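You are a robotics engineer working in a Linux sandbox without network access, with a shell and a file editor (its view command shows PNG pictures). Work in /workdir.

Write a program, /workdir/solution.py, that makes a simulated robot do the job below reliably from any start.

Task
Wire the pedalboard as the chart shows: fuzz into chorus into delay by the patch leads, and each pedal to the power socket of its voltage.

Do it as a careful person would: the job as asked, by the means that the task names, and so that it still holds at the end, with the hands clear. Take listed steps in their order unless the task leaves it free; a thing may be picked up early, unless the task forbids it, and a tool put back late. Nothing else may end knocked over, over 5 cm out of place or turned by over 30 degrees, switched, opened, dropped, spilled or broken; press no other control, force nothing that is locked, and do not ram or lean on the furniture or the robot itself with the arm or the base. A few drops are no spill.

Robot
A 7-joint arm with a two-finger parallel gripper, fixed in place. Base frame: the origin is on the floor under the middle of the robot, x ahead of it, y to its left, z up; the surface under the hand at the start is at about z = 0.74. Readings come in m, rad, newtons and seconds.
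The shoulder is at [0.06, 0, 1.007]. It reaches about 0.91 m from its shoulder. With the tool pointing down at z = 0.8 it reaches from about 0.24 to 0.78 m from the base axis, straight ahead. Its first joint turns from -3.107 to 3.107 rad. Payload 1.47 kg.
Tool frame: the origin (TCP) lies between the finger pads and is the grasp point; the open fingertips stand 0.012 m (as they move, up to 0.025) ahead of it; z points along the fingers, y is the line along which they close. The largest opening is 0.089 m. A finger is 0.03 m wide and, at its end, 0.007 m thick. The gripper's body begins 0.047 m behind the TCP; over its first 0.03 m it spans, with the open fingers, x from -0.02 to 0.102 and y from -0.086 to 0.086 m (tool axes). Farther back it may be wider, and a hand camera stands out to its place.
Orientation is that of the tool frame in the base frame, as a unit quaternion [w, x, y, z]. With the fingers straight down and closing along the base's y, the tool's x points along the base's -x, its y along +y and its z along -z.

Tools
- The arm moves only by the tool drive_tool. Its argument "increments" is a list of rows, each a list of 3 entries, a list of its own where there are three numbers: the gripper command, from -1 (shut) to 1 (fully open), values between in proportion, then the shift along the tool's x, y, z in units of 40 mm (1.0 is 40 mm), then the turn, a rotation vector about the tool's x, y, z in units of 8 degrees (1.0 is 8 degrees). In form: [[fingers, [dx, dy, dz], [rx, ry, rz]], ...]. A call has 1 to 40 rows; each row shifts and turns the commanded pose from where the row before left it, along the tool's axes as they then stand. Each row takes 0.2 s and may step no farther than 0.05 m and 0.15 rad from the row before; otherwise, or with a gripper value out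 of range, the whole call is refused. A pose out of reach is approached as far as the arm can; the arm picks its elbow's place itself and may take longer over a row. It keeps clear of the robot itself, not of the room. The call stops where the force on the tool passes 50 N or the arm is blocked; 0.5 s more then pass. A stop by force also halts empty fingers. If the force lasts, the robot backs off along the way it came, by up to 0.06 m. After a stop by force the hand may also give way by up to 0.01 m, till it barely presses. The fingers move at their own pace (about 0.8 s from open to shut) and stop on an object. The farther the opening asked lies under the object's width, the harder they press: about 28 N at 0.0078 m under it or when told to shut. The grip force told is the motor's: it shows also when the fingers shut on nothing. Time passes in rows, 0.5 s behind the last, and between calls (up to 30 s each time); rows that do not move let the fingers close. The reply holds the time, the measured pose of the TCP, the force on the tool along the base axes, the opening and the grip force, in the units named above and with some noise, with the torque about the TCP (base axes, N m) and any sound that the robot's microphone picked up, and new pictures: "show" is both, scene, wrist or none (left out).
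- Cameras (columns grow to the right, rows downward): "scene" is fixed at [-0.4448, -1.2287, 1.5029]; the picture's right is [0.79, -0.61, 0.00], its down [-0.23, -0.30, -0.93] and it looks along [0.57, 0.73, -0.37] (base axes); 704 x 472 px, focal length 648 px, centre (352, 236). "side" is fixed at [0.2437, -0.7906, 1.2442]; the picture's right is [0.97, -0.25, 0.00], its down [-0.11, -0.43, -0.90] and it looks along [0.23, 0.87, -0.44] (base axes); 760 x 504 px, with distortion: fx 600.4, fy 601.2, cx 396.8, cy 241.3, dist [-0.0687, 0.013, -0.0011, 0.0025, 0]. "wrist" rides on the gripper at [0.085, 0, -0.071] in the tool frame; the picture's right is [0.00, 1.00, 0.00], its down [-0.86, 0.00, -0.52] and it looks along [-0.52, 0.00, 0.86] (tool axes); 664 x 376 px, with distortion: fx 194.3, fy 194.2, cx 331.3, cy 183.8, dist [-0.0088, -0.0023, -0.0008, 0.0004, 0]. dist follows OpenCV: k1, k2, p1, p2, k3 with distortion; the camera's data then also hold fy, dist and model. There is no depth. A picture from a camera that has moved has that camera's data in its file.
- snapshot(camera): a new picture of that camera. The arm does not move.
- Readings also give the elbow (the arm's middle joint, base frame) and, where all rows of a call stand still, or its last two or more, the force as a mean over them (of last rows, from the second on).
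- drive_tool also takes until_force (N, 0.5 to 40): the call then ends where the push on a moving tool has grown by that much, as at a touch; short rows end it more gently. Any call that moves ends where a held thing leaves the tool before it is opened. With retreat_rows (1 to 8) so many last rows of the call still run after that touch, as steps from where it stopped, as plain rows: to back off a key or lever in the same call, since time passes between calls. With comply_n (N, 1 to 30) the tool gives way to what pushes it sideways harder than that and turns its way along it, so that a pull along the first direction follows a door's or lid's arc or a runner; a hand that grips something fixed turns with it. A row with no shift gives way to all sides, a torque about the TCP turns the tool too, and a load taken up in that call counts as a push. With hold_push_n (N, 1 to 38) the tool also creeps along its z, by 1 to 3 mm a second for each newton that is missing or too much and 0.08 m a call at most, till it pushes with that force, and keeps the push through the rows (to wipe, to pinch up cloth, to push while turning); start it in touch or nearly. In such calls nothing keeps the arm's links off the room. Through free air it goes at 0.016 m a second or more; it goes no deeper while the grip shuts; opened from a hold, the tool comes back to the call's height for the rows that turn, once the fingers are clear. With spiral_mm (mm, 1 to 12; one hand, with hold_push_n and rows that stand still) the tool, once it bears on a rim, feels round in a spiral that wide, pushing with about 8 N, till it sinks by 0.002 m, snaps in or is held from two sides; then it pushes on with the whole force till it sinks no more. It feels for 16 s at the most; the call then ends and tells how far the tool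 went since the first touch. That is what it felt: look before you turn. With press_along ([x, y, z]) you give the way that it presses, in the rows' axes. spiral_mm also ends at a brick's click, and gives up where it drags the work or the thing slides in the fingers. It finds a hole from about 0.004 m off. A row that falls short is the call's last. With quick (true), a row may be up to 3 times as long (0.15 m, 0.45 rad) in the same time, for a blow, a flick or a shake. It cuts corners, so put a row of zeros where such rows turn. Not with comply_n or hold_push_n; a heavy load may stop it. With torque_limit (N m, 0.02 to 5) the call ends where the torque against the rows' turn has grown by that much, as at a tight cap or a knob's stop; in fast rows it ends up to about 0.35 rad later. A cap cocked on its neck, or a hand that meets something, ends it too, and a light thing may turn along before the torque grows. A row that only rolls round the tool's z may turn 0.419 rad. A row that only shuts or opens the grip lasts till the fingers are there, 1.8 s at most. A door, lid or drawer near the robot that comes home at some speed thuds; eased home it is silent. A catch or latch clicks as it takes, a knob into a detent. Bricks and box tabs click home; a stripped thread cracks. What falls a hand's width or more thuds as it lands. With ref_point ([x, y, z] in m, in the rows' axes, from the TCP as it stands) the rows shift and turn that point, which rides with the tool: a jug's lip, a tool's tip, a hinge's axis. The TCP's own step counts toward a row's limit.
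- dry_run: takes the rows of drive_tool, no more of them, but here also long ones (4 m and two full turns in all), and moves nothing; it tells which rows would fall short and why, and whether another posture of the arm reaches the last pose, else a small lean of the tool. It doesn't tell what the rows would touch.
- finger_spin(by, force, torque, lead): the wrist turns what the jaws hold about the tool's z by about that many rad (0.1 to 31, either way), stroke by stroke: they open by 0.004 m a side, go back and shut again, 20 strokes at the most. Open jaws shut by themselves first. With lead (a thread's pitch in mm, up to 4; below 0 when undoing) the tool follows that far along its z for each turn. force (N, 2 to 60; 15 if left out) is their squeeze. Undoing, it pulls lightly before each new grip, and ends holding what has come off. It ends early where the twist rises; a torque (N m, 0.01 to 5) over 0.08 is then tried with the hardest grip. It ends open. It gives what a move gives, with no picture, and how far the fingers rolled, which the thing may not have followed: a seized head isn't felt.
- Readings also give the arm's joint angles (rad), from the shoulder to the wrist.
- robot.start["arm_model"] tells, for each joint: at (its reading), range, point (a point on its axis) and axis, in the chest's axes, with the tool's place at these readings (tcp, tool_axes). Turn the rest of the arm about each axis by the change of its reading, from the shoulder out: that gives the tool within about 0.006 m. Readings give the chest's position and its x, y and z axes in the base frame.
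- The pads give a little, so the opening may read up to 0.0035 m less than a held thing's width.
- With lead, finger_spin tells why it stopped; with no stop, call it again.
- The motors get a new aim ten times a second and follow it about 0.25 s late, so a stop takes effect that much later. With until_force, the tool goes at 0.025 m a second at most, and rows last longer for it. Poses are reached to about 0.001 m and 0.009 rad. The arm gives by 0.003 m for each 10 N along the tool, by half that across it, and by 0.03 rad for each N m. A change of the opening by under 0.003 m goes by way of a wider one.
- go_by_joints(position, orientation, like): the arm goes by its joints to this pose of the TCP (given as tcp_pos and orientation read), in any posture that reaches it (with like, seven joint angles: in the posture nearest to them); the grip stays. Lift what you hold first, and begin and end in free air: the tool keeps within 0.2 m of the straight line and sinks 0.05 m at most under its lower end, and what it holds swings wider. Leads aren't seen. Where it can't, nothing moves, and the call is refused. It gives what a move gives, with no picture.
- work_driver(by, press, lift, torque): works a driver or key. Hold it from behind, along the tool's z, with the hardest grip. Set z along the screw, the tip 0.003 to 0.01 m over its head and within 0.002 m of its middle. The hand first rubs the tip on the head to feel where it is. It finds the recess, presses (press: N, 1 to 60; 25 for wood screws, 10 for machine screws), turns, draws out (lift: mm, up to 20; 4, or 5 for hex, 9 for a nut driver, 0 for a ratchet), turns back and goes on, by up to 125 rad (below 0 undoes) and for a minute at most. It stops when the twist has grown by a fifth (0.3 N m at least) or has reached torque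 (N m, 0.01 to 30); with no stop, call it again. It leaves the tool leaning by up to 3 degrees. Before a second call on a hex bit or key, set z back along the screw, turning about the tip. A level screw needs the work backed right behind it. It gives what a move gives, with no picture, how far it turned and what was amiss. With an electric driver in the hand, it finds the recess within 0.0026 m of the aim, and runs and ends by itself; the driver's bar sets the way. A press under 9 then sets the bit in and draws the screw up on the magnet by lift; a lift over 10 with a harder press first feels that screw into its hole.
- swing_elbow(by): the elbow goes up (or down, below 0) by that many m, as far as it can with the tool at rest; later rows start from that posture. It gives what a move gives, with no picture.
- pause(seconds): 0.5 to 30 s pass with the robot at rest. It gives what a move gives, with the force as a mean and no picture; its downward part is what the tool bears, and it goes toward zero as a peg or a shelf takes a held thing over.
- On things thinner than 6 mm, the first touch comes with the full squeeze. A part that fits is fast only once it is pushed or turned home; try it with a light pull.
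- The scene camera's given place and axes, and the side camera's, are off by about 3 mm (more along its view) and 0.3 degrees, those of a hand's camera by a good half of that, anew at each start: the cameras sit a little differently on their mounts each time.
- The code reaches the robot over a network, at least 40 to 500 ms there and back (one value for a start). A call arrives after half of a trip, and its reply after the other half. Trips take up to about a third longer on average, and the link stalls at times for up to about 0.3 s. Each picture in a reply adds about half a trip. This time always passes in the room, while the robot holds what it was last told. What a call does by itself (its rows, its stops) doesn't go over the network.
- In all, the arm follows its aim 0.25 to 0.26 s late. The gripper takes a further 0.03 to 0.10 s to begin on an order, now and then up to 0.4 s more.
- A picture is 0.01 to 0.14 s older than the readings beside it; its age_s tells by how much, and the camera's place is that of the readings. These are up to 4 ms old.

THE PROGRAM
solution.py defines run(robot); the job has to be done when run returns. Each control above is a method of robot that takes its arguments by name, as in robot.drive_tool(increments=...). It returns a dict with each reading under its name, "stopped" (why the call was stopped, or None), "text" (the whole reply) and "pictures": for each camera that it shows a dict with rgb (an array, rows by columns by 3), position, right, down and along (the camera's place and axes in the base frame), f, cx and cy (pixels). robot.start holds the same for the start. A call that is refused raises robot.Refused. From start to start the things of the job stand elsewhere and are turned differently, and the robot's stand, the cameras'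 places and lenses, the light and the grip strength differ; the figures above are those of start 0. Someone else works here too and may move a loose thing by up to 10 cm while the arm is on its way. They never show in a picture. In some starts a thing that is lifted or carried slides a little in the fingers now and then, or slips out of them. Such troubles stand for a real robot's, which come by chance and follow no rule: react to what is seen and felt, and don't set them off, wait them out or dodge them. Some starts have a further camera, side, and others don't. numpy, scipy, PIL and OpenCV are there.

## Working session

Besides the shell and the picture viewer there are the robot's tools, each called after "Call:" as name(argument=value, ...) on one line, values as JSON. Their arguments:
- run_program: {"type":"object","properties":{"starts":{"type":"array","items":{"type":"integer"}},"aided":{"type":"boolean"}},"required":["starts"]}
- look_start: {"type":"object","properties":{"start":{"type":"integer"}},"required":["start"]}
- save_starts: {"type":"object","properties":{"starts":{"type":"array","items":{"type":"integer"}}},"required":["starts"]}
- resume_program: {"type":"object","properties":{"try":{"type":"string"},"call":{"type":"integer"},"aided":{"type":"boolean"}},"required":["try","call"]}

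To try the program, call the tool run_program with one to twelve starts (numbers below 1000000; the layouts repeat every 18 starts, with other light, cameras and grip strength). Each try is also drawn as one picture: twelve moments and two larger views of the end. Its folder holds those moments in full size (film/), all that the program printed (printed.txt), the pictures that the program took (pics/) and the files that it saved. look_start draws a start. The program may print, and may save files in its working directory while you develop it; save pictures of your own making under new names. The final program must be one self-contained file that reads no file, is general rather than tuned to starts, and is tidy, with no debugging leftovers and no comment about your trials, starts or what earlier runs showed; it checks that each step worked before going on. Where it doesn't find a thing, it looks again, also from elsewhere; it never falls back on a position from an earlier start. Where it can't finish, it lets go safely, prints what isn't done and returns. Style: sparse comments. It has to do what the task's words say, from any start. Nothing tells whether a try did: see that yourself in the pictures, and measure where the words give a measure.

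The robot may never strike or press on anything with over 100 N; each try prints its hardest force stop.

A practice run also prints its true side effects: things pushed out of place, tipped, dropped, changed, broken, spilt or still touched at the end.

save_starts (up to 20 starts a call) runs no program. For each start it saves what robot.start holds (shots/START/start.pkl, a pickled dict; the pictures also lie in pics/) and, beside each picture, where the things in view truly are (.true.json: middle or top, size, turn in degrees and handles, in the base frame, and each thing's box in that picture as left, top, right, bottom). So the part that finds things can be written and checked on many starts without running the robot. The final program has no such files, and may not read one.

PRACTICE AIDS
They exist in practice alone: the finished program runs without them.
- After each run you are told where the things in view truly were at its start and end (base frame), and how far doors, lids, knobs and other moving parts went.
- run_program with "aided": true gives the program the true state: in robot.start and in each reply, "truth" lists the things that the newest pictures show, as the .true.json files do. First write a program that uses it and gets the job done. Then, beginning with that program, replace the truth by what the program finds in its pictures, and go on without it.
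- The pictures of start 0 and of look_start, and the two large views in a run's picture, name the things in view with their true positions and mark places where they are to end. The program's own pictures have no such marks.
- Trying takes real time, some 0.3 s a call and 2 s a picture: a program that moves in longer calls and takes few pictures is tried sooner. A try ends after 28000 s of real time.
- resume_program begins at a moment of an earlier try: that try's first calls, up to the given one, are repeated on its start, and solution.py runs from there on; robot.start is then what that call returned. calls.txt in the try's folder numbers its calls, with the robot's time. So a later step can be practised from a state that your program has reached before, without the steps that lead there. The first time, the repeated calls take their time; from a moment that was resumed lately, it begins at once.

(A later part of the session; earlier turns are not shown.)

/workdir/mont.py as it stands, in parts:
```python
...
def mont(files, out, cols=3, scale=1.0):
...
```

Call:
run_program(starts=[108,109,110,111,112,113,114,115,116,117,118,119], aided=false)

```text
start 108: the program ran to its end; ended at 6451 s after 2103 calls; force stops 0; side effects: none; picture: runs/016_start108/film.png
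truly, at the start (base frame, m): yellow patch lead middle [0.376, 0.001, 0.743]; yellow patch plug middle [0.479, 0.079, 0.747], turned -64.0 degrees; yellow patch plug middle [0.501, 0.032, 0.747], turned -64.0 degrees; red patch lead middle [0.328, -0.113, 0.743]; red patch plug middle [0.457, -0.109, 0.747], turned -100.0 degrees; red patch plug middle [0.448, -0.161, 0.747], turned -100.0 degrees; black power lead middle [0.4, 0.16, 0.742]; black power plug middle [0.502, 0.214, 0.746], turned -75.0 degrees; black power plug middle [0.515, 0.164, 0.746], turned -75.0 degrees; white power lead middle [0.426, -0.101, 0.743]; white power plug middle [0.53, -0.05, 0.746], turned -81.0 degrees; white power plug middle [0.538, -0.102, 0.746], turned -81.0 degrees; blue power lead middle [0.399, -0.224, 0.742]; blue power plug middle [0.505, -0.269, 0.746], turned -126.0 degrees; blue power plug middle [0.474, -0.311, 0.746], turned -126.0 degrees; pickup ring middle [0.422, 0.487, 0.746], turned -87.0 degrees
truly, at the end (base frame, m): yellow patch lead middle [0.46, 0.043, 0.759]; yellow patch plug middle [0.574, 0.145, 0.778], turned -90.0 degrees; yellow patch plug middle [0.573, -0.06, 0.778], turned -91.0 degrees; red patch lead middle [0.448, -0.16, 0.76]; red patch plug middle [0.573, -0.13, 0.778], turned -90.0 degrees; red patch plug middle [0.572, -0.19, 0.778], turned -90.0 degrees; black power lead middle [0.55, 0.133, 0.785]; black power plug middle [0.566, 0.18, 0.777], turned -89.0 degrees; black power plug middle [0.469, 0.129, 0.751], turned -174.0 degrees; white power lead middle [0.458, -0.057, 0.761]; white power plug middle [0.565, 0.003, 0.778], turned -90.0 degrees; white power plug middle [0.565, -0.095, 0.778], turned -91.0 degrees; blue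 power lead middle [0.389, -0.244, 0.742]; blue power plug middle [0.505, -0.269, 0.746], turned -121.0 degrees; blue power plug middle [0.475, -0.315, 0.746], turned -106.0 degrees; string nut middle [0.627, 0.455, 0.753], turned 0.0 degrees
it alone
The black lead: the fingers did not shut on it alone
The black lead: the fingers did not shut on it alone
The black lead: the fingers did not shut on it alone
The black lead: the fingers did not shut on it alone
The black lead: the fingers did not shut on it alone
The black lead: the fingers did not shut on it alone
The black lead: the fingers did not shut on it alone
The black lead: the fingers did not shut on it alone
The black lead: the fingers did not shut on it alone
The black lead: the fingers did not shut on it alone
The black lead: the fingers did not shut on it alone
The black lead: the fingers did not shut on it alone
The black lead: the fingers did not shut on it alone
The black lead: the fingers did not shut on it alone
The black lead: the fingers did not shut on it alone
The black lead: the fingers did not shut on it alone
The black lead: the fingers did not shut on it alone
The black lead: the fingers did not shut on it alone
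The black lead: the fingers did not shut on it alone
The black lead: the fingers did not shut on it alone
The blue lead: the fingers did not shut on it alone
The blue lead: the fingers did not shut on it alone
The blue lead: the fingers did not shut on it alone
The blue lead: the fingers did not shut on it alone
The blue lead: the fingers did not shut on it alone
The blue lead: the fingers did not shut on it alone
The blue lead: the fingers did not shut on it alone
The blue lead: the fingers did not shut on it alone
The blue lead: the fingers did not shut on it alone
The blue lead: the fingers did not shut on it alone
The blue lead: the fingers did not shut on it alone
The blue lead: the fingers did not shut on it alone
The blue lead: the fingers did not shut on it alone
The blue lead: the fingers did not shut on it alone
The blue lead: the fingers did not shut on it alone
The blue lead: the fingers did not shut on it alone
The blue lead: the fingers did not shut on it alone
The blue lead: the fingers did not shut on it alone
The blue lead: the fingers did not shut on it alone
The blue lead: the fingers did not shut on it alone
The blue lead: the fingers did not shut on it alone
The blue lead: the fingers did not shut on it alone
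The blue lead: the fingers did not shut on it alone
The blue lead: the fingers did not shut on it alone
Not done: the black lead is not known to be home in power 9V
Not done: the blue lead is not known to be home in delay 18V
Not done: the blue lead is not known to be home in power 18V

start 109: the program ran to its end; ended at 776 s after 254 calls; force stops 0; side effects: none; picture: runs/016_start109/film.png
truly, at the start (base frame, m): yellow patch lead middle [0.372, 0.174, 0.743]; yellow patch plug middle [0.5, 0.155, 0.747], turned -109.0 degrees; yellow patch plug middle [0.481, 0.107, 0.747], turned -111.0 degrees; red patch lead middle [0.386, -0.085, 0.743]; red patch plug middle [0.514, -0.099, 0.747], turned -108.0 degrees; red patch plug middle [0.498, -0.149, 0.747], turned -108.0 degrees; black power lead middle [0.322, 0.25, 0.742]; black power plug middle [0.439, 0.257, 0.746], turned -99.0 degrees; black power plug middle [0.427, 0.208, 0.746], turned -103.0 degrees; white power lead middle [0.35, 0.003, 0.742]; white power plug middle [0.459, 0.041, 0.746], turned -84.0 degrees; white power plug middle [0.465, -0.01, 0.746], turned -84.0 degrees; blue power lead middle [0.316, -0.215, 0.742]; blue power plug middle [0.418, -0.16, 0.746], turned -75.0 degrees; blue power plug middle [0.432, -0.21, 0.746], turned -75.0 degrees; short valve middle [0.422, -0.419, 0.78], turned -102.0 degrees
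truly, at the end (base frame, m): yellow patch lead middle [0.46, 0.093, 0.76]; yellow patch plug middle [0.573, 0.196, 0.778], turned -89.0 degrees; yellow patch plug middle [0.574, -0.009, 0.778], turned -90.0 degrees; red patch lead middle [0.451, -0.111, 0.759]; red patch plug middle [0.575, -0.079, 0.778], turned -90.0 degrees; red patch plug middle [0.575, -0.139, 0.778], turned -90.0 degrees; black power lead middle [0.455, 0.179, 0.76]; black power plug middle [0.565, 0.231, 0.778], turned -90.0 degrees; black power plug middle [0.565, 0.134, 0.778], turned -90.0 degrees; white power lead middle [0.457, 0.001, 0.759]; white power plug middle [0.567, 0.054, 0.778], turned -89.0 degrees; white power plug middle [0.567, -0.044, 0.778], turned -90.0 degrees; blue power lead middle [0.48, -0.041, 0.768]; blue power plug middle [0.566, 0.094, 0.778], turned -89.0 degrees; blue power plug middle [0.567, -0.174, 0.778], turned -90.0 degrees; tall valve middle [0.557, -0.419, 0.791], turned -65.0 degrees

start 110: the program ran to its end; ended at 817 s after 278 calls; force stops 0; side effects: none; picture: runs/016_start110/film.png
truly, at the start (base frame, m): yellow patch lead middle [0.207, 0.32, 0.744]; yellow patch plug middle [0.306, 0.403, 0.747], turned -62.0 degrees; yellow patch plug middle [0.33, 0.357, 0.747], turned -62.0 degrees; red patch lead middle [0.404, 0.202, 0.743]; red patch plug middle [0.466, 0.315, 0.747], turned -41.0 degrees; red patch plug middle [0.505, 0.281, 0.747], turned -41.0 degrees; black power lead middle [0.187, 0.43, 0.742]; black power plug middle [0.233, 0.536, 0.746], turned -36.0 degrees; black power plug middle [0.274, 0.506, 0.746], turned -36.0 degrees; white power lead middle [0.288, 0.384, 0.742]; white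 power plug middle [0.387, 0.443, 0.746], turned -72.0 degrees; white power plug middle [0.403, 0.394, 0.746], turned -72.0 degrees; blue power lead middle [0.532, 0.08, 0.742]; blue power plug middle [0.565, 0.19, 0.746], turned -29.0 degrees; blue power plug middle [0.61, 0.165, 0.746], turned -29.0 degrees; pedalboard middle [0.524, 0.46, 0.781], turned -45.0 degrees
truly, at the end (base frame, m): yellow patch lead middle [0.348, 0.371, 0.76]; yellow patch plug middle [0.351, 0.527, 0.778], turned -44.0 degrees; yellow patch plug middle [0.496, 0.383, 0.778], turned -45.0 degrees; red patch lead middle [0.479, 0.225, 0.76]; red patch plug middle [0.546, 0.334, 0.778], turned -45.0 degrees; red patch plug middle [0.589, 0.291, 0.778], turned -45.0 degrees; black power lead middle [0.28, 0.432, 0.76]; black power plug middle [0.321, 0.546, 0.778], turned -45.0 degrees; black power plug middle [0.39, 0.478, 0.778], turned -45.0 degrees; white power lead middle [0.393, 0.33, 0.76]; white power plug middle [0.446, 0.422, 0.778], turned -45.0 degrees; white power plug middle [0.515, 0.353, 0.778], turned -46.0 degrees; blue power lead middle [0.452, 0.296, 0.763]; blue power plug middle [0.418, 0.45, 0.778], turned -44.0 degrees; blue power plug middle [0.609, 0.262, 0.778], turned -45.0 degrees; string nut middle [0.157, 0.8, 0.753], turned 45.0 degrees

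start 111: the program ran to its end; ended at 814 s after 275 calls; force stops 0; side effects: none; picture: runs/016_start111/film.png
truly, at the start (base frame, m): yellow patch lead middle [0.356, 0.375, 0.743]; yellow patch plug middle [0.397, 0.497, 0.747], turned -30.0 degrees; yellow patch plug middle [0.442, 0.471, 0.747], turned -30.0 degrees; red patch lead middle [0.448, 0.266, 0.743]; red patch plug middle [0.536, 0.36, 0.747], turned -55.0 degrees; red patch plug middle [0.566, 0.318, 0.747], turned -55.0 degrees; black power lead middle [0.236, 0.548, 0.742]; black power plug middle [0.333, 0.61, 0.746], turned -70.0 degrees; black power plug middle [0.351, 0.562, 0.746], turned -70.0 degrees; white power lead middle [0.427, 0.353, 0.742]; white power plug middle [0.494, 0.447, 0.746], turned -48.0 degrees; white power plug middle [0.529, 0.409, 0.746], turned -48.0 degrees; blue power lead middle [0.548, 0.226, 0.742]; blue power plug middle [0.624, 0.313, 0.746], turned -54.0 degrees; blue power plug middle [0.654, 0.271, 0.746], turned -54.0 degrees; fuse middle [0.69, 0.027, 0.759], turned 135.0 degrees
truly, at the end (base frame, m): yellow patch lead middle [0.39, 0.459, 0.759]; yellow patch plug middle [0.401, 0.611, 0.778], turned -46.0 degrees; yellow patch plug middle [0.543, 0.463, 0.778], turned -46.0 degrees; red patch lead middle [0.514, 0.316, 0.759]; red patch plug middle [0.591, 0.413, 0.778], turned -46.0 degrees; red patch plug middle [0.633, 0.37, 0.778], turned -46.0 degrees; black power lead middle [0.326, 0.521, 0.76]; black power plug middle [0.371, 0.631, 0.778], turned -46.0 degrees; black power plug middle [0.439, 0.561, 0.778], turned -46.0 degrees; white power lead middle [0.502, 0.373, 0.769]; white power plug middle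 [0.494, 0.503, 0.778], turned -45.0 degrees; white power plug middle [0.562, 0.433, 0.778], turned -46.0 degrees; blue power lead middle [0.501, 0.371, 0.767]; blue power plug middle [0.466, 0.532, 0.778], turned -45.0 degrees; blue power plug middle [0.652, 0.339, 0.778], turned -46.0 degrees; pedalboard middle [0.572, 0.54, 0.781], turned -46.0 degrees

start 112: the program ran to its end; ended at 1412 s after 461 calls; force stops 0; side effects: none; picture: runs/016_start112/film.png
truly, at the start (base frame, m): yellow patch lead middle [0.205, 0.375, 0.743]; yellow patch plug middle [0.256, 0.493, 0.747], turned -35.0 degrees; yellow patch plug middle [0.298, 0.463, 0.747], turned -35.0 degrees; red patch lead middle [0.247, 0.305, 0.743]; red patch plug middle [0.329, 0.404, 0.747], turned -52.0 degrees; red patch plug middle [0.361, 0.363, 0.747], turned -52.0 degrees; black power lead middle [0.156, 0.503, 0.742]; black power plug middle [0.223, 0.598, 0.746], turned -48.0 degrees; black power plug middle [0.257, 0.559, 0.746], turned -48.0 degrees; white power lead middle [0.314, 0.413, 0.743]; white power plug middle [0.377, 0.512, 0.746], turned -53.0 degrees; white power plug middle [0.408, 0.47, 0.746], turned -53.0 degrees; blue power lead middle [0.393, 0.334, 0.742]; blue power plug middle [0.484, 0.407, 0.746], turned -68.0 degrees; blue power plug middle [0.503, 0.359, 0.746], turned -68.0 degrees; pedalboard middle [0.512, 0.534, 0.781], turned -45.0 degrees
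truly, at the end (base frame, m): yellow patch lead middle [0.335, 0.447, 0.757]; yellow patch plug middle [0.338, 0.6, 0.778], turned -44.0 degrees; yellow patch plug middle [0.484, 0.457, 0.778], turned -44.0 degrees; red patch lead middle [0.484, 0.288, 0.759]; red patch plug middle [0.534, 0.408, 0.778], turned -44.0 degrees; red patch plug middle [0.577, 0.366, 0.778], turned -45.0 degrees; black power lead middle [0.267, 0.506, 0.76]; black power plug middle [0.308, 0.62, 0.778], turned -44.0 degrees; black power plug middle [0.377, 0.552, 0.778], turned -45.0 degrees; white power lead middle [0.412, 0.403, 0.779]; white power plug middle [0.434, 0.495, 0.778], turned -44.0 degrees; white power plug middle [0.504, 0.427, 0.778], turned -45.0 degrees; blue power lead middle [0.437, 0.379, 0.796]; blue power plug middle [0.406, 0.524, 0.778], turned -44.0 degrees; blue power plug middle [0.597, 0.336, 0.778], turned -45.0 degrees; pedalboard middle [0.512, 0.535, 0.781], turned -45.0 degrees
The white lead: the fingers did not shut on it alone

start 113: the program ran to its end; ended at 878 s after 315 calls; force stops 0; side effects: none; picture: runs/016_start113/film.png
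truly, at the start (base frame, m): yellow patch lead middle [0.144, 0.402, 0.744]; yellow patch plug middle [0.261, 0.46, 0.747], turned -76.0 degrees; yellow patch plug middle [0.27, 0.405, 0.747], turned -74.0 degrees; red patch lead middle [0.35, 0.259, 0.743]; red patch plug middle [0.444, 0.346, 0.747], turned -59.0 degrees; red patch plug middle [0.471, 0.301, 0.747], turned -59.0 degrees; black power lead middle [0.085, 0.49, 0.742]; black power plug middle [0.178, 0.559, 0.746], turned -66.0 degrees; black power plug middle [0.198, 0.511, 0.746], turned -66.0 degrees; white power lead middle [0.243, 0.388, 0.742]; white power plug middle [0.336, 0.451, 0.746], turned -75.0 degrees; white power plug middle [0.361, 0.403, 0.746], turned -68.0 degrees; blue power lead middle [0.426, 0.144, 0.742]; blue power plug middle [0.495, 0.237, 0.746], turned -50.0 degrees; blue power plug middle [0.529, 0.197, 0.746], turned -50.0 degrees; pickup ring middle [-0.046, 0.713, 0.746], turned -42.0 degrees
truly, at the end (base frame, m): yellow patch lead middle [0.312, 0.387, 0.76]; yellow patch plug middle [0.319, 0.542, 0.778], turned -45.0 degrees; yellow patch plug middle [0.463, 0.396, 0.778], turned -46.0 degrees; red patch lead middle [0.433, 0.28, 0.771]; red patch plug middle [0.512, 0.346, 0.778], turned -45.0 degrees; red patch plug middle [0.554, 0.304, 0.778], turned -45.0 degrees; black power lead middle [0.247, 0.448, 0.76]; black power plug middle [0.289, 0.562, 0.778], turned -45.0 degrees; black power plug middle [0.357, 0.492, 0.778], turned -45.0 degrees; white power lead middle [0.369, 0.341, 0.761]; white power plug middle [0.481, 0.366, 0.778], turned -47.0 degrees; white power plug middle [0.414, 0.436, 0.778], turned -45.0 degrees; blue power lead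 middle [0.416, 0.309, 0.786]; blue power plug middle [0.385, 0.464, 0.778], turned -45.0 degrees; blue power plug middle [0.573, 0.274, 0.778], turned -46.0 degrees; tall valve middle [0.725, 0.133, 0.791], turned -20.0 degrees

start 114: the program ran to its end; ended at 950 s after 305 calls; force stops 0; side effects: none; picture: runs/016_start114/film.png
truly, at the start (base frame, m): yellow patch lead middle [0.129, 0.477, 0.743]; yellow patch plug middle [0.223, 0.565, 0.747], turned -59.0 degrees; yellow patch plug middle [0.25, 0.52, 0.747], turned -59.0 degrees; red patch lead middle [0.33, 0.309, 0.743]; red patch plug middle [0.399, 0.417, 0.747], turned -44.0 degrees; red patch plug middle [0.436, 0.381, 0.747], turned -44.0 degrees; black power lead middle [0.088, 0.616, 0.742]; black power plug middle [0.161, 0.705, 0.746], turned -52.0 degrees; black power plug middle [0.193, 0.664, 0.746], turned -52.0 degrees; white power lead middle [0.278, 0.399, 0.742]; white power plug middle [0.334, 0.5, 0.746], turned -42.0 degrees; white power plug middle [0.372, 0.465, 0.746], turned -42.0 degrees; blue power lead middle [0.461, 0.256, 0.742]; blue power plug middle [0.48, 0.369, 0.746], turned -23.0 degrees; blue power plug middle [0.528, 0.349, 0.746], turned -23.0 degrees; short valve middle [0.595, 0.144, 0.78], turned -57.0 degrees
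truly, at the end (base frame, m): yellow patch lead middle [0.28, 0.5, 0.76]; yellow patch plug middle [0.292, 0.652, 0.778], turned -46.0 degrees; yellow patch plug middle [0.433, 0.504, 0.778], turned -47.0 degrees; red patch lead middle [0.412, 0.346, 0.759]; red patch plug middle [0.481, 0.453, 0.778], turned -46.0 degrees; red patch plug middle [0.523, 0.41, 0.778], turned -46.0 degrees; black power lead middle [0.218, 0.559, 0.76]; black power plug middle [0.262, 0.673, 0.778], turned -46.0 degrees; black power plug middle [0.329, 0.602, 0.778], turned -46.0 degrees; white power lead middle [0.338, 0.435, 0.758]; white power plug middle [0.384, 0.544, 0.778], turned -46.0 degrees; white power plug middle [0.452, 0.473, 0.778], turned -46.0 degrees; blue power lead middle [0.386, 0.415, 0.768]; blue power plug middle [0.356, 0.573, 0.778], turned -46.0 degrees; blue power plug middle [0.541, 0.379, 0.777], turned -46.0 degrees; tall valve middle [0.69, 0.239, 0.791], turned -20.0 degrees

start 115: the program ran to its end; ended at 823 s after 280 calls; force stops 0; side effects: none; picture: runs/016_start115/film.png
truly, at the start (base frame, m): yellow patch lead middle [0.215, 0.448, 0.743]; yellow patch plug middle [0.294, 0.55, 0.747], turned -50.0 degrees; yellow patch plug middle [0.328, 0.51, 0.747], turned -50.0 degrees; red patch lead middle [0.372, 0.317, 0.743]; red patch plug middle [0.454, 0.416, 0.747], turned -51.0 degrees; red patch plug middle [0.486, 0.375, 0.747], turned -51.0 degrees; black power lead middle [0.089, 0.464, 0.742]; black power plug middle [0.158, 0.557, 0.746], turned -49.0 degrees; black power plug middle [0.192, 0.517, 0.746], turned -49.0 degrees; white power lead middle [0.314, 0.39, 0.742]; white power plug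 middle [0.368, 0.492, 0.746], turned -41.0 degrees; white power plug middle [0.407, 0.458, 0.746], turned -41.0 degrees; blue power lead middle [0.484, 0.24, 0.742]; blue power plug middle [0.565, 0.322, 0.746], turned -57.0 degrees; blue power plug middle [0.593, 0.279, 0.746], turned -57.0 degrees
truly, at the end (base frame, m): yellow patch lead middle [0.307, 0.489, 0.76]; yellow patch plug middle [0.315, 0.642, 0.778], turned -45.0 degrees; yellow patch plug middle [0.46, 0.497, 0.778], turned -45.0 degrees; red patch lead middle [0.441, 0.34, 0.759]; red patch plug middle [0.509, 0.447, 0.778], turned -45.0 degrees; red patch plug middle [0.551, 0.405, 0.778], turned -45.0 degrees; black power lead middle [0.243, 0.548, 0.76]; black power plug middle [0.285, 0.662, 0.778], turned -45.0 degrees; black power plug middle [0.354, 0.593, 0.778], turned -45.0 degrees; white power lead middle [0.365, 0.427, 0.758]; white power plug middle [0.41, 0.536, 0.778], turned -45.0 degrees; white power plug middle [0.479, 0.467, 0.778], turned -45.0 degrees; blue power lead middle [0.414, 0.409, 0.769]; blue power plug middle [0.382, 0.565, 0.778], turned -45.0 degrees; blue power plug middle [0.57, 0.374, 0.779], turned -47.0 degrees; pedalboard middle [0.488, 0.574, 0.781], turned -45.0 degrees

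start 116: the program ran to its end; ended at 824 s after 289 calls; force stops 0; side effects: none; picture: runs/016_start116/film.png
truly, at the start (base frame, m): yellow patch lead middle [0.147, 0.423, 0.743]; yellow patch plug middle [0.23, 0.521, 0.747], turned -52.0 degrees; yellow patch plug middle [0.262, 0.479, 0.747], turned -52.0 degrees; red patch lead middle [0.389, 0.197, 0.745]; red patch plug middle [0.393, 0.325, 0.747], turned -12.0 degrees; red patch plug middle [0.443, 0.313, 0.747], turned -14.0 degrees; black power lead middle [0.063, 0.527, 0.742]; black power plug middle [0.157, 0.595, 0.746], turned -67.0 degrees; black power plug middle [0.177, 0.547, 0.746], turned -67.0 degrees; white power lead middle [0.239, 0.356, 0.742]; white power plug middle [0.304, 0.452, 0.746], turned -47.0 degrees; white power plug middle [0.339, 0.414, 0.746], turned -47.0 degrees; blue power lead middle [0.422, 0.18, 0.742]; blue power plug middle [0.488, 0.271, 0.746], turned -47.0 degrees; blue power plug middle [0.522, 0.24, 0.746], turned -48.0 degrees; pickup ring middle [-0.081, 0.749, 0.746], turned -42.0 degrees
truly, at the end (base frame, m): yellow patch lead middle [0.288, 0.417, 0.761]; yellow patch plug middle [0.295, 0.574, 0.778], turned -46.0 degrees; yellow patch plug middle [0.436, 0.426, 0.778], turned -46.0 degrees; red patch lead middle [0.416, 0.268, 0.759]; red patch plug middle [0.485, 0.375, 0.778], turned -46.0 degrees; red patch plug middle [0.526, 0.332, 0.778], turned -46.0 degrees; black power lead middle [0.22, 0.481, 0.761]; black power plug middle [0.265, 0.594, 0.778], turned -46.0 degrees; black power plug middle [0.331, 0.523, 0.778], turned -46.0 degrees; white power lead middle [0.331, 0.375, 0.76]; white power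 plug middle [0.387, 0.466, 0.778], turned -46.0 degrees; white power plug middle [0.455, 0.396, 0.778], turned -47.0 degrees; blue power lead middle [0.39, 0.337, 0.769]; blue power plug middle [0.359, 0.494, 0.779], turned -45.0 degrees; blue power plug middle [0.545, 0.302, 0.778], turned -46.0 degrees; tall valve middle [0.69, 0.168, 0.791], turned -20.0 degrees

start 117: the program ran to its end; ended at 1310 s after 410 calls; force stops 0; side effects: none; picture: runs/016_start117/film.png
truly, at the start (base frame, m): yellow patch lead middle [0.214, 0.295, 0.743]; yellow patch plug middle [0.301, 0.39, 0.747], turned -56.0 degrees; yellow patch plug middle [0.332, 0.348, 0.747], turned -51.0 degrees; red patch lead middle [0.313, 0.22, 0.743]; red patch plug middle [0.418, 0.294, 0.747], turned -66.0 degrees; red patch plug middle [0.439, 0.246, 0.747], turned -66.0 degrees; black power lead middle [0.206, 0.441, 0.742]; black power plug middle [0.223, 0.556, 0.746], turned -21.0 degrees; black power plug middle [0.271, 0.537, 0.746], turned -21.0 degrees; white power lead middle [0.294, 0.366, 0.742]; white power plug middle [0.351, 0.467, 0.746], turned -43.0 degrees; white power plug middle [0.389, 0.432, 0.746], turned -42.0 degrees; blue power lead middle [0.499, 0.124, 0.742]; blue power plug middle [0.541, 0.231, 0.746], turned -34.0 degrees; blue power plug middle [0.584, 0.202, 0.746], turned -34.0 degrees
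truly, at the end (base frame, m): yellow patch lead middle [0.309, 0.413, 0.76]; yellow patch plug middle [0.315, 0.567, 0.778], turned -45.0 degrees; yellow patch plug middle [0.459, 0.422, 0.778], turned -45.0 degrees; red patch lead middle [0.441, 0.265, 0.759]; red patch plug middle [0.509, 0.373, 0.778], turned -45.0 degrees; red patch plug middle [0.551, 0.33, 0.778], turned -45.0 degrees; black power lead middle [0.243, 0.475, 0.76]; black power plug middle [0.285, 0.587, 0.778], turned -45.0 degrees; black power plug middle [0.353, 0.518, 0.778], turned -45.0 degrees; white power lead middle [0.354, 0.373, 0.76]; white power plug middle [0.41, 0.462, 0.778], turned -45.0 degrees; white power plug middle [0.479, 0.392, 0.778], turned -46.0 degrees; blue power lead middle [0.414, 0.334, 0.769]; blue power plug middle [0.381, 0.489, 0.778], turned -44.0 degrees; blue power plug middle [0.571, 0.3, 0.779], turned -46.0 degrees; tall valve middle [0.725, 0.133, 0.791], turned -20.0 degrees

start 118: the program ran to its end; ended at 1154 s after 401 calls; force stops 0; side effects: none; picture: runs/016_start118/film.png
truly, at the start (base frame, m): yellow patch lead middle [0.276, 0.37, 0.744]; yellow patch plug middle [0.367, 0.463, 0.747], turned -56.0 degrees; yellow patch plug middle [0.394, 0.417, 0.747], turned -54.0 degrees; red patch lead middle [0.491, 0.25, 0.743]; red patch plug middle [0.532, 0.372, 0.747], turned -31.0 degrees; red patch plug middle [0.577, 0.345, 0.747], turned -31.0 degrees; black power lead middle [0.209, 0.491, 0.742]; black power plug middle [0.29, 0.573, 0.746], turned -58.0 degrees; black power plug middle [0.318, 0.529, 0.746], turned -58.0 degrees; white power lead middle [0.385, 0.397, 0.742]; white power plug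 middle [0.482, 0.459, 0.746], turned -71.0 degrees; white power plug middle [0.5, 0.41, 0.746], turned -70.0 degrees; blue power lead middle [0.539, 0.147, 0.742]; blue power plug middle [0.602, 0.243, 0.746], turned -46.0 degrees; blue power plug middle [0.638, 0.206, 0.746], turned -46.0 degrees; pickup ring middle [0.06, 0.749, 0.746], turned -42.0 degrees
truly, at the end (base frame, m): yellow patch lead middle [0.448, 0.398, 0.761]; yellow patch plug middle [0.454, 0.557, 0.778], turned -47.0 degrees; yellow patch plug middle [0.593, 0.407, 0.778], turned -47.0 degrees; red patch lead middle [0.571, 0.249, 0.759]; red patch plug middle [0.641, 0.356, 0.778], turned -47.0 degrees; red patch plug middle [0.682, 0.312, 0.778], turned -47.0 degrees; black power lead middle [0.379, 0.465, 0.76]; black power plug middle [0.424, 0.578, 0.778], turned -47.0 degrees; black power plug middle [0.491, 0.507, 0.778], turned -47.0 degrees; white power lead middle [0.487, 0.355, 0.76]; white power plug middle [0.544, 0.447, 0.778], turned -47.0 degrees; white power plug middle [0.612, 0.377, 0.778], turned -48.0 degrees; blue power lead middle [0.544, 0.32, 0.769]; blue power plug middle [0.517, 0.477, 0.779], turned -46.0 degrees; blue power plug middle [0.701, 0.281, 0.778], turned -47.0 degrees; pedalboard middle [0.624, 0.484, 0.781], turned -47.0 degrees

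start 119: the program ran to its end; ended at 690 s after 246 calls; force stops 0; side effects: none; picture: runs/016_start119/film.png
truly, at the start (base frame, m): yellow patch lead middle [0.18, 0.374, 0.743]; yellow patch plug middle [0.216, 0.497, 0.747], turned -28.0 degrees; yellow patch plug middle [0.262, 0.473, 0.747], turned -28.0 degrees; red patch lead middle [0.317, 0.218, 0.743]; red patch plug middle [0.382, 0.329, 0.747], turned -41.0 degrees; red patch plug middle [0.421, 0.294, 0.747], turned -44.0 degrees; black power lead middle [0.065, 0.505, 0.742]; black power plug middle [0.136, 0.597, 0.746], turned -51.0 degrees; black power plug middle [0.169, 0.556, 0.746], turned -51.0 degrees; white power lead middle [0.286, 0.367, 0.742]; white power plug middle [0.361, 0.455, 0.746], turned -53.0 degrees; white power plug middle [0.392, 0.414, 0.746], turned -53.0 degrees; blue power lead middle [0.387, 0.174, 0.742]; blue power plug middle [0.472, 0.253, 0.746], turned -59.0 degrees; blue power plug middle [0.496, 0.208, 0.746], turned -62.0 degrees
truly, at the end (base frame, m): yellow patch lead middle [0.285, 0.436, 0.76]; yellow patch plug middle [0.291, 0.588, 0.778], turned -44.0 degrees; yellow patch plug middle [0.437, 0.445, 0.778], turned -45.0 degrees; red patch lead middle [0.442, 0.301, 0.779]; red patch plug middle [0.487, 0.395, 0.778], turned -45.0 degrees; red patch plug middle [0.53, 0.353, 0.778], turned -45.0 degrees; black power lead middle [0.221, 0.493, 0.76]; black power plug middle [0.261, 0.608, 0.778], turned -45.0 degrees; black power plug middle [0.33, 0.54, 0.778], turned -45.0 degrees; white power lead middle [0.344, 0.372, 0.758]; white power plug middle [0.387, 0.483, 0.778], turned -45.0 degrees; white power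 plug middle [0.457, 0.415, 0.778], turned -45.0 degrees; blue power lead middle [0.406, 0.353, 0.799]; blue power plug middle [0.359, 0.511, 0.778], turned -43.0 degrees; blue power plug middle [0.55, 0.324, 0.778], turned -44.0 degrees; string nut middle [0.086, 0.871, 0.753], turned 45.0 degrees
```

```bash
cd /workdir; uniq -c runs/016_start108/printed.txt; ls runs/016_start108 runs/016_start108/film; ls runs/016_start108/pics | wc -l; head -c 1500 runs/016_start108/calls.txt; for s in 109 110 111 112 113 114 115 116 117 118 119; do echo $s; cat runs/016_start$s/printed.txt; done
```

```text
      1 The black lead: it slipped from the fingers
     21 The black lead: the fingers did not shut on it alone
     24 The blue lead: the fingers did not shut on it alone
     24 The black lead: the fingers did not shut on it alone
     24 The blue lead: the fingers did not shut on it alone
     24 The black lead: the fingers did not shut on it alone
     24 The blue lead: the fingers did not shut on it alone
      1 Not done: the black lead is not known to be home in power 9V
      1 Not done: the blue lead is not known to be home in delay 18V
      1 Not done: the blue lead is not known to be home in power 18V
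runs/016_start108:
calls.txt
film
film.png
pics
printed.txt
solution.py

runs/016_start108/film:
00_0s.png
01_105s.png
02_275s.png
03_686s.png
04_1062s.png
05_1629s.png
06_2232s.png
07_2900s.png
08_3572s.png
09_4396s.png
10_5408s.png
11_6451s.png
1950
1 3.2 s drive_tool
2 7.1 s go_by_joints
3 9.9 s drive_tool
4 13.0 s drive_tool
5 15.4 s drive_tool
6 18.1 s drive_tool
7 20.1 s drive_tool
8 22.0 s drive_tool
9 24.6 s drive_tool
10 26.4 s drive_tool
11 31.9 s drive_tool
12 34.0 s drive_tool
13 36.2 s drive_tool
14 38.3 s drive_tool
15 45.9 s drive_tool
16 47.5 s drive_tool
17 49.4 s drive_tool
18 51.2 s drive_tool
19 52.9 s drive_tool
20 57.6 s drive_tool
21 60.7 s drive_tool
22 61.7 s drive_tool
23 62.7 s drive_tool
24 64.5 s drive_tool
25 65.6 s drive_tool
26 72.4 s drive_tool
27 73.4 s drive_tool
28 77.2 s drive_tool
29 78.1 s drive_tool
30 83.8 s drive_tool
31 90.6 s drive_tool
32 91.5 s drive_tool
33 99.9 s drive_tool
34 102.4 s drive_tool
35 103.8 s drive_tool
36 105.5 s drive_tool
37 107.3 s drive_tool
38 108.8 s drive_tool
39 113.5 s drive_tool
40 116.5 s drive_tool
41 118.3 s drive_tool
42 119.5 s drive_tool
43 128.1 s drive_tool
44 129.2 s drive_tool
45 130.2 s drive_tool
46 134.2 s drive_tool
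47 135.2 s drive_tool
48 136.2 s drive_tool
49 137.1 s drive_tool
50 138.1 s drive_tool
51 143.8 s drive_tool
52 150.6 s drive_tool
53 151.5 s drive_tool
54 159.9 s drive_tool
55 162.8 s drive_tool
56 164.2 s drive_tool
57 165.9 s drive_tool
58 167.8 s drive_tool
59 169.1 s drive_tool
60 174.3 s drive_tool
61 177.4 s drive_tool
62 178.4 s drive_tool
63 180.2 s drive_tool
64 181.3 s drive_tool
65 186.7 s drive_tool
66 187.7 s drive_tool
67 188.6 s drive_tool
68 197.2 s drive_tool
69 198.6 s drive_tool
70 200.6 s drive_tool
71 109
110
111
112
The white lead: the fingers did not shut on it alone
113
114
115
116
117
118
119
```

View /workdir/runs/016_start108/film.png

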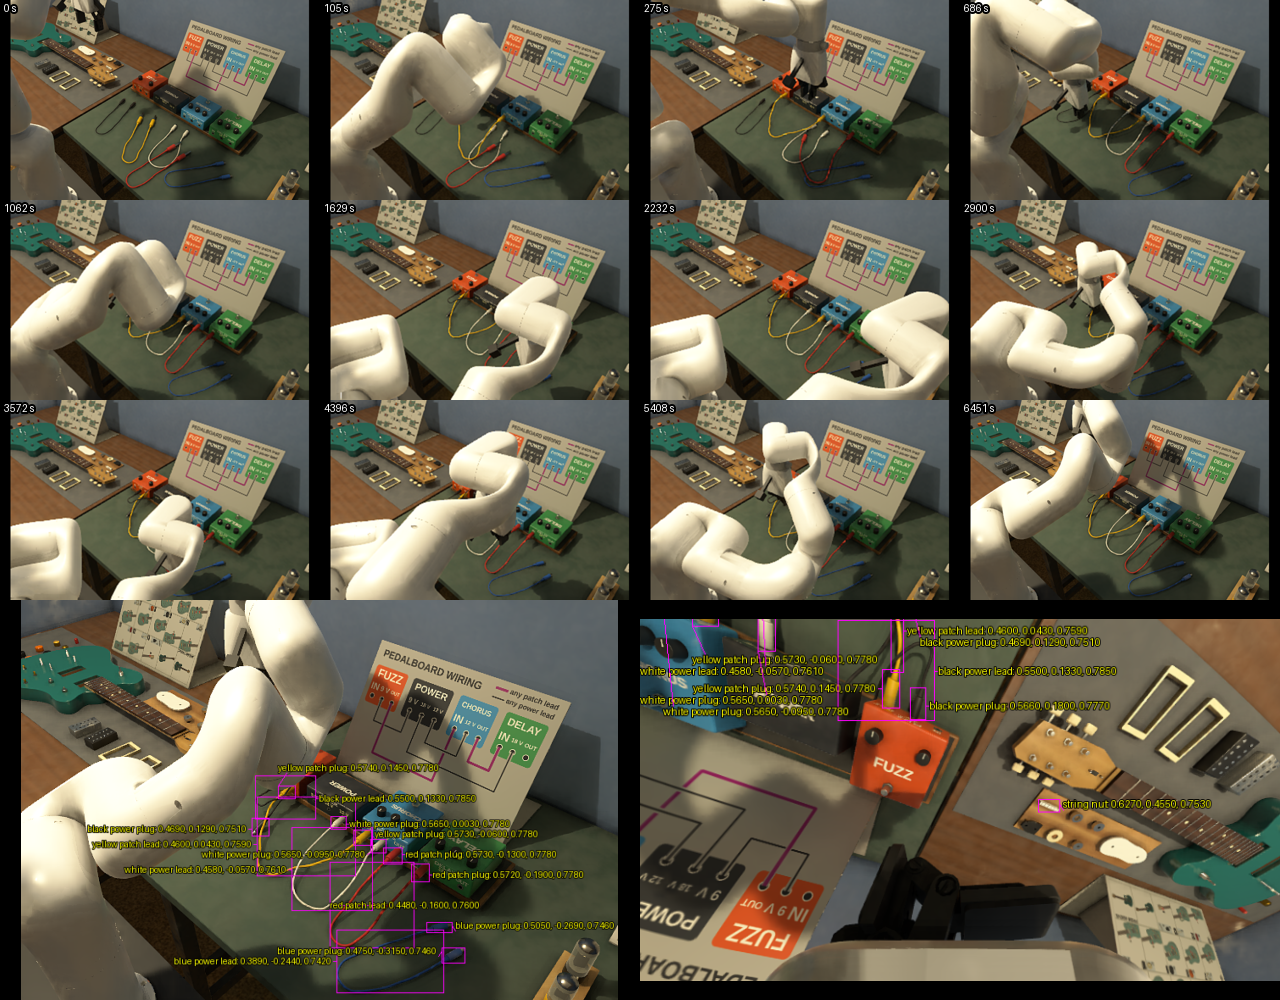

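```bash
cd /workdir && ls runs/016_start108/pics | grep png | sed -n '1,200p' | tr '\n' ' '; echo; sed -n 150,260p runs/016_start108/calls.txt | awk '{printf "%s:%s%s ", $1,$2,($4=="drive_tool"?"":"("$4")")}'; cat mont.py; cat runs/016_start108/pics/$(ls runs/016_start108/pics | grep json | sed -n 50p)
```

```text
000_scene.png 000_side.png 000_wrist.png 004_wrist.png 005_wrist.png 007_wrist.png 008_wrist.png 010_wrist.png 011_wrist.png 012_wrist.png 014_wrist.png 015_wrist.png 017_wrist.png 018_wrist.png 019_wrist.png 021_wrist.png 023_wrist.png 024_wrist.png 025_wrist.png 027_wrist.png 028_wrist.png 038_wrist.png 049_wrist.png 050_wrist.png 051_wrist.png 053_wrist.png 054_wrist.png 055_wrist.png 064_wrist.png 078_wrist.png 079_wrist.png 080_wrist.png 081_wrist.png 082_wrist.png 084_wrist.png 097_wrist.png 098_wrist.png 099_wrist.png 1002_wrist.png 1003_wrist.png 1004_wrist.png 1005_wrist.png 1006_wrist.png 1007_wrist.png 100_wrist.png 1018_wrist.png 1019_wrist.png 101_wrist.png 1020_wrist.png 1021_wrist.png 1022_wrist.png 1023_wrist.png 102_wrist.png 1030_wrist.png 1031_wrist.png 1032_wrist.png 1033_wrist.png 1034_wrist.png 1035_wrist.png 1043_wrist.png 1044_wrist.png 1045_wrist.png 1046_wrist.png 1047_wrist.png 1048_wrist.png 1055_wrist.png 1056_wrist.png 1057_wrist.png 1058_wrist.png 1059_wrist.png 1060_wrist.png 1067_wrist.png 1068_wrist.png 1069_wrist.png 1070_wrist.png 1071_wrist.png 1072_wrist.png 1081_wrist.png 1082_wrist.png 1083_wrist.png 1084_wrist.png 1085_wrist.png 1086_wrist.png 1094_wrist.png 1095_wrist.png 1096_wrist.png 1097_wrist.png 1098_wrist.png 1099_wrist.png 1108_wrist.png 1109_wrist.png 1110_wrist.png 1111_wrist.png 1112_wrist.png 1113_wrist.png 111_wrist.png 1120_wrist.png 1121_wrist.png 1122_wrist.png 1123_wrist.png 1124_wrist.png 1125_wrist.png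 1132_wrist.png 1133_wrist.png 1134_wrist.png 1135_wrist.png 1136_wrist.png 1137_wrist.png 1145_wrist.png 1146_wrist.png 1147_wrist.png 1148_wrist.png 1149_wrist.png 1150_wrist.png 1157_wrist.png 1158_wrist.png 1159_wrist.png 1160_wrist.png 1161_wrist.png 1162_wrist.png 1169_wrist.png 1170_wrist.png 1171_wrist.png 1172_wrist.png 1173_wrist.png 1174_wrist.png 1183_wrist.png 1184_wrist.png 1185_wrist.png 1186_wrist.png 1187_wrist.png 1188_wrist.png 1196_wrist.png 1198_wrist.png 1199_wrist.png 1200_wrist.png 1201_wrist.png 1202_wrist.png 1210_wrist.png 1211_wrist.png 1212_wrist.png 1213_wrist.png 1214_wrist.png 1215_wrist.png 121_wrist.png 1224_wrist.png 1225_wrist.png 1226_wrist.png 1227_wrist.png 1228_wrist.png 1229_wrist.png 1237_wrist.png 1238_wrist.png 1239_wrist.png 123_wrist.png 1240_wrist.png 1241_wrist.png 1242_wrist.png 124_wrist.png 1250_wrist.png 1251_wrist.png 1252_wrist.png 1253_wrist.png 1254_wrist.png 1255_wrist.png 125_wrist.png 1265_wrist.png 1266_wrist.png 1267_wrist.png 1268_wrist.png 1269_wrist.png 126_wrist.png 1270_wrist.png 1278_wrist.png 1279_wrist.png 1280_wrist.png 1281_wrist.png 1282_wrist.png 1283_wrist.png 1290_wrist.png 1291_wrist.png 1292_wrist.png 1293_wrist.png 1294_wrist.png 1295_wrist.png 1302_wrist.png 1303_wrist.png 1304_wrist.png 1305_wrist.png 1306_wrist.png 1307_wrist.png 130_wrist.png 1314_wrist.png 1315_wrist.png 1317_wrist.png 1318_wrist.png 1319_wrist.png 1320_wrist.png 1327_wrist.png 1328_wrist.png 
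150:422.2 151:424.0 152:425.0 153:432.4 154:433.4 155:434.4 156:442.9 157:444.3 158:446.2 159:447.7 160:449.3 161:451.2 162:452.7 163:457.9 164:461.0 165:462.8 166:463.9 167:470.5 168:471.5 169:475.3 170:476.3 171:479.6 172:487.5 173:488.5 174:496.8 175:499.1 176:500.8 177:502.4 178:504.2 179:505.9 180:510.3 181:516.9(go_by_joints) 182:518.9 183:521.9 184:522.9 185:524.7 186:525.8 187:531.7 188:532.5 189:533.5 190:542.1 191:543.4 192:546.1 193:547.8 194:549.4 195:551.3 196:552.7 197:555.2 198:556.5 199:558.1 200:559.8 201:561.1 202:566.5 203:569.7 204:570.6 205:571.6 206:573.4 207:574.6 208:583.1 209:590.7 210:591.7 211:595.5 212:596.5 213:601.8 214:606.6 215:607.5 216:615.9 217:618.8 218:620.5 219:622.1 220:624.0 221:625.6 222:630.2 223:633.1 224:634.1 225:635.1 226:636.9 227:638.0 228:643.2 229:644.2 230:648.2 231:649.1 232:654.0 233:660.3 234:661.3 235:669.7 236:671.8 237:673.5 238:675.1 239:677.0 240:678.7 241:683.2 242:686.3 243:687.3 244:688.2 245:690.7 246:691.7 247:700.1 248:700.9 249:701.9 250:710.4 251:711.8 252:714.1 253:715.7 254:717.4 255:719.2 256:720.9 257:725.7 258:728.8 259:729.8 260:731.8 import sys, cv2, numpy as np
def mont(files, out, cols=3, scale=1.0):
    ims=[cv2.imread(f) if isinstance(f,str) else f for f in files]
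    h=max(i.shape[0] for i in ims); w=max(i.shape[1] for i in ims)
    rows=(len(ims)+cols-1)//cols
    M=np.zeros((rows*h,cols*w,3),np.uint8)
    for k,i in enumerate(ims):
        r,c=divmod(k,cols); M[r*h:r*h+i.shape[0],c*w:c*w+i.shape[1]]=i
    if scale!=1: M=cv2.resize(M,None,fx=scale,fy=scale,interpolation=cv2.INTER_CUBIC if scale>1 else cv2.INTER_AREA)
    cv2.imwrite(out,M)
if __name__=='__main__':
    mont(sys.argv[4:], sys.argv[1], int(sys.argv[2]), float(sys.argv[3]))
{"position": [0.376, 0.2161, 0.9462], "right": [-0.5679, 0.823, -0.0007], "down": [0.7057, 0.4874, 0.5142], "along": [0.4236, 0.2916, -0.8576], "f": 194.3, "cx": 331.3, "cy": 183.8, "fy": 194.2, "dist": [-0.0088, -0.0023, -0.0008, 0.0004, 0], "model": "radial", "age_s": 0.046}
```

```bash
cd /workdir && cat > pm.py <<'EOF'
import sys,glob,cv2,os
from mont import mont
run,lo,hi=sys.argv[1],int(sys.argv[2]),int(sys.argv[3])
cols=int(sys.argv[4]) if len(sys.argv)>4 else 4; sc=float(sys.argv[5]) if len(sys.argv)>5 else 0.6
fs=sorted((int(os.path.basename(f).split('_')[0]),f) for f in glob.glob(f'runs/{run}/pics/*_wrist.png'))
ims=[]
for n,f in fs:
    if lo<=n<=hi:
        im=cv2.imread(f); cv2.putText(im,str(n),(5,30),0,1,(255,255,255),2); ims.append(im)
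print(len(ims)); mont(ims,'tmp/m.png',cols,sc)
EOF
python3 pm.py 016_start108 195 262 5 0.55
```

```text
25
```

View /workdir/tmp/m.png

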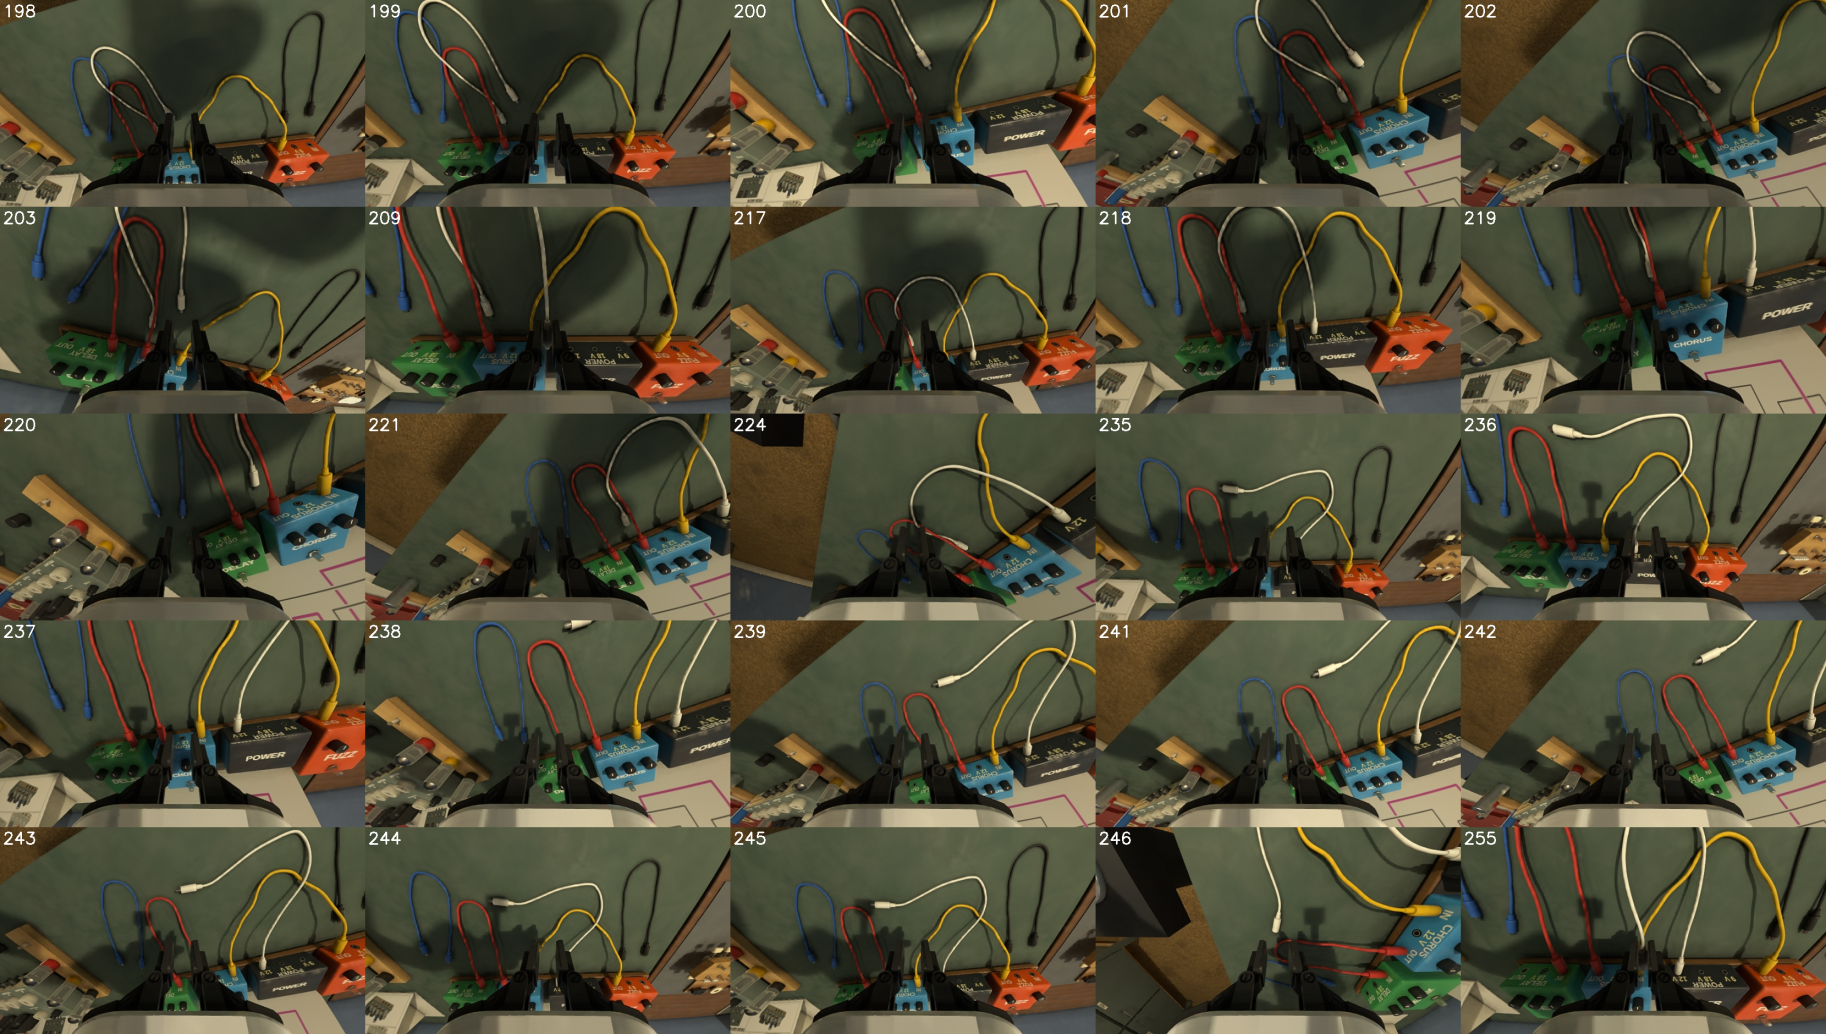

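```bash
cd /workdir && python3 pm.py 016_start108 263 345 5 0.5
```

```text
36
```

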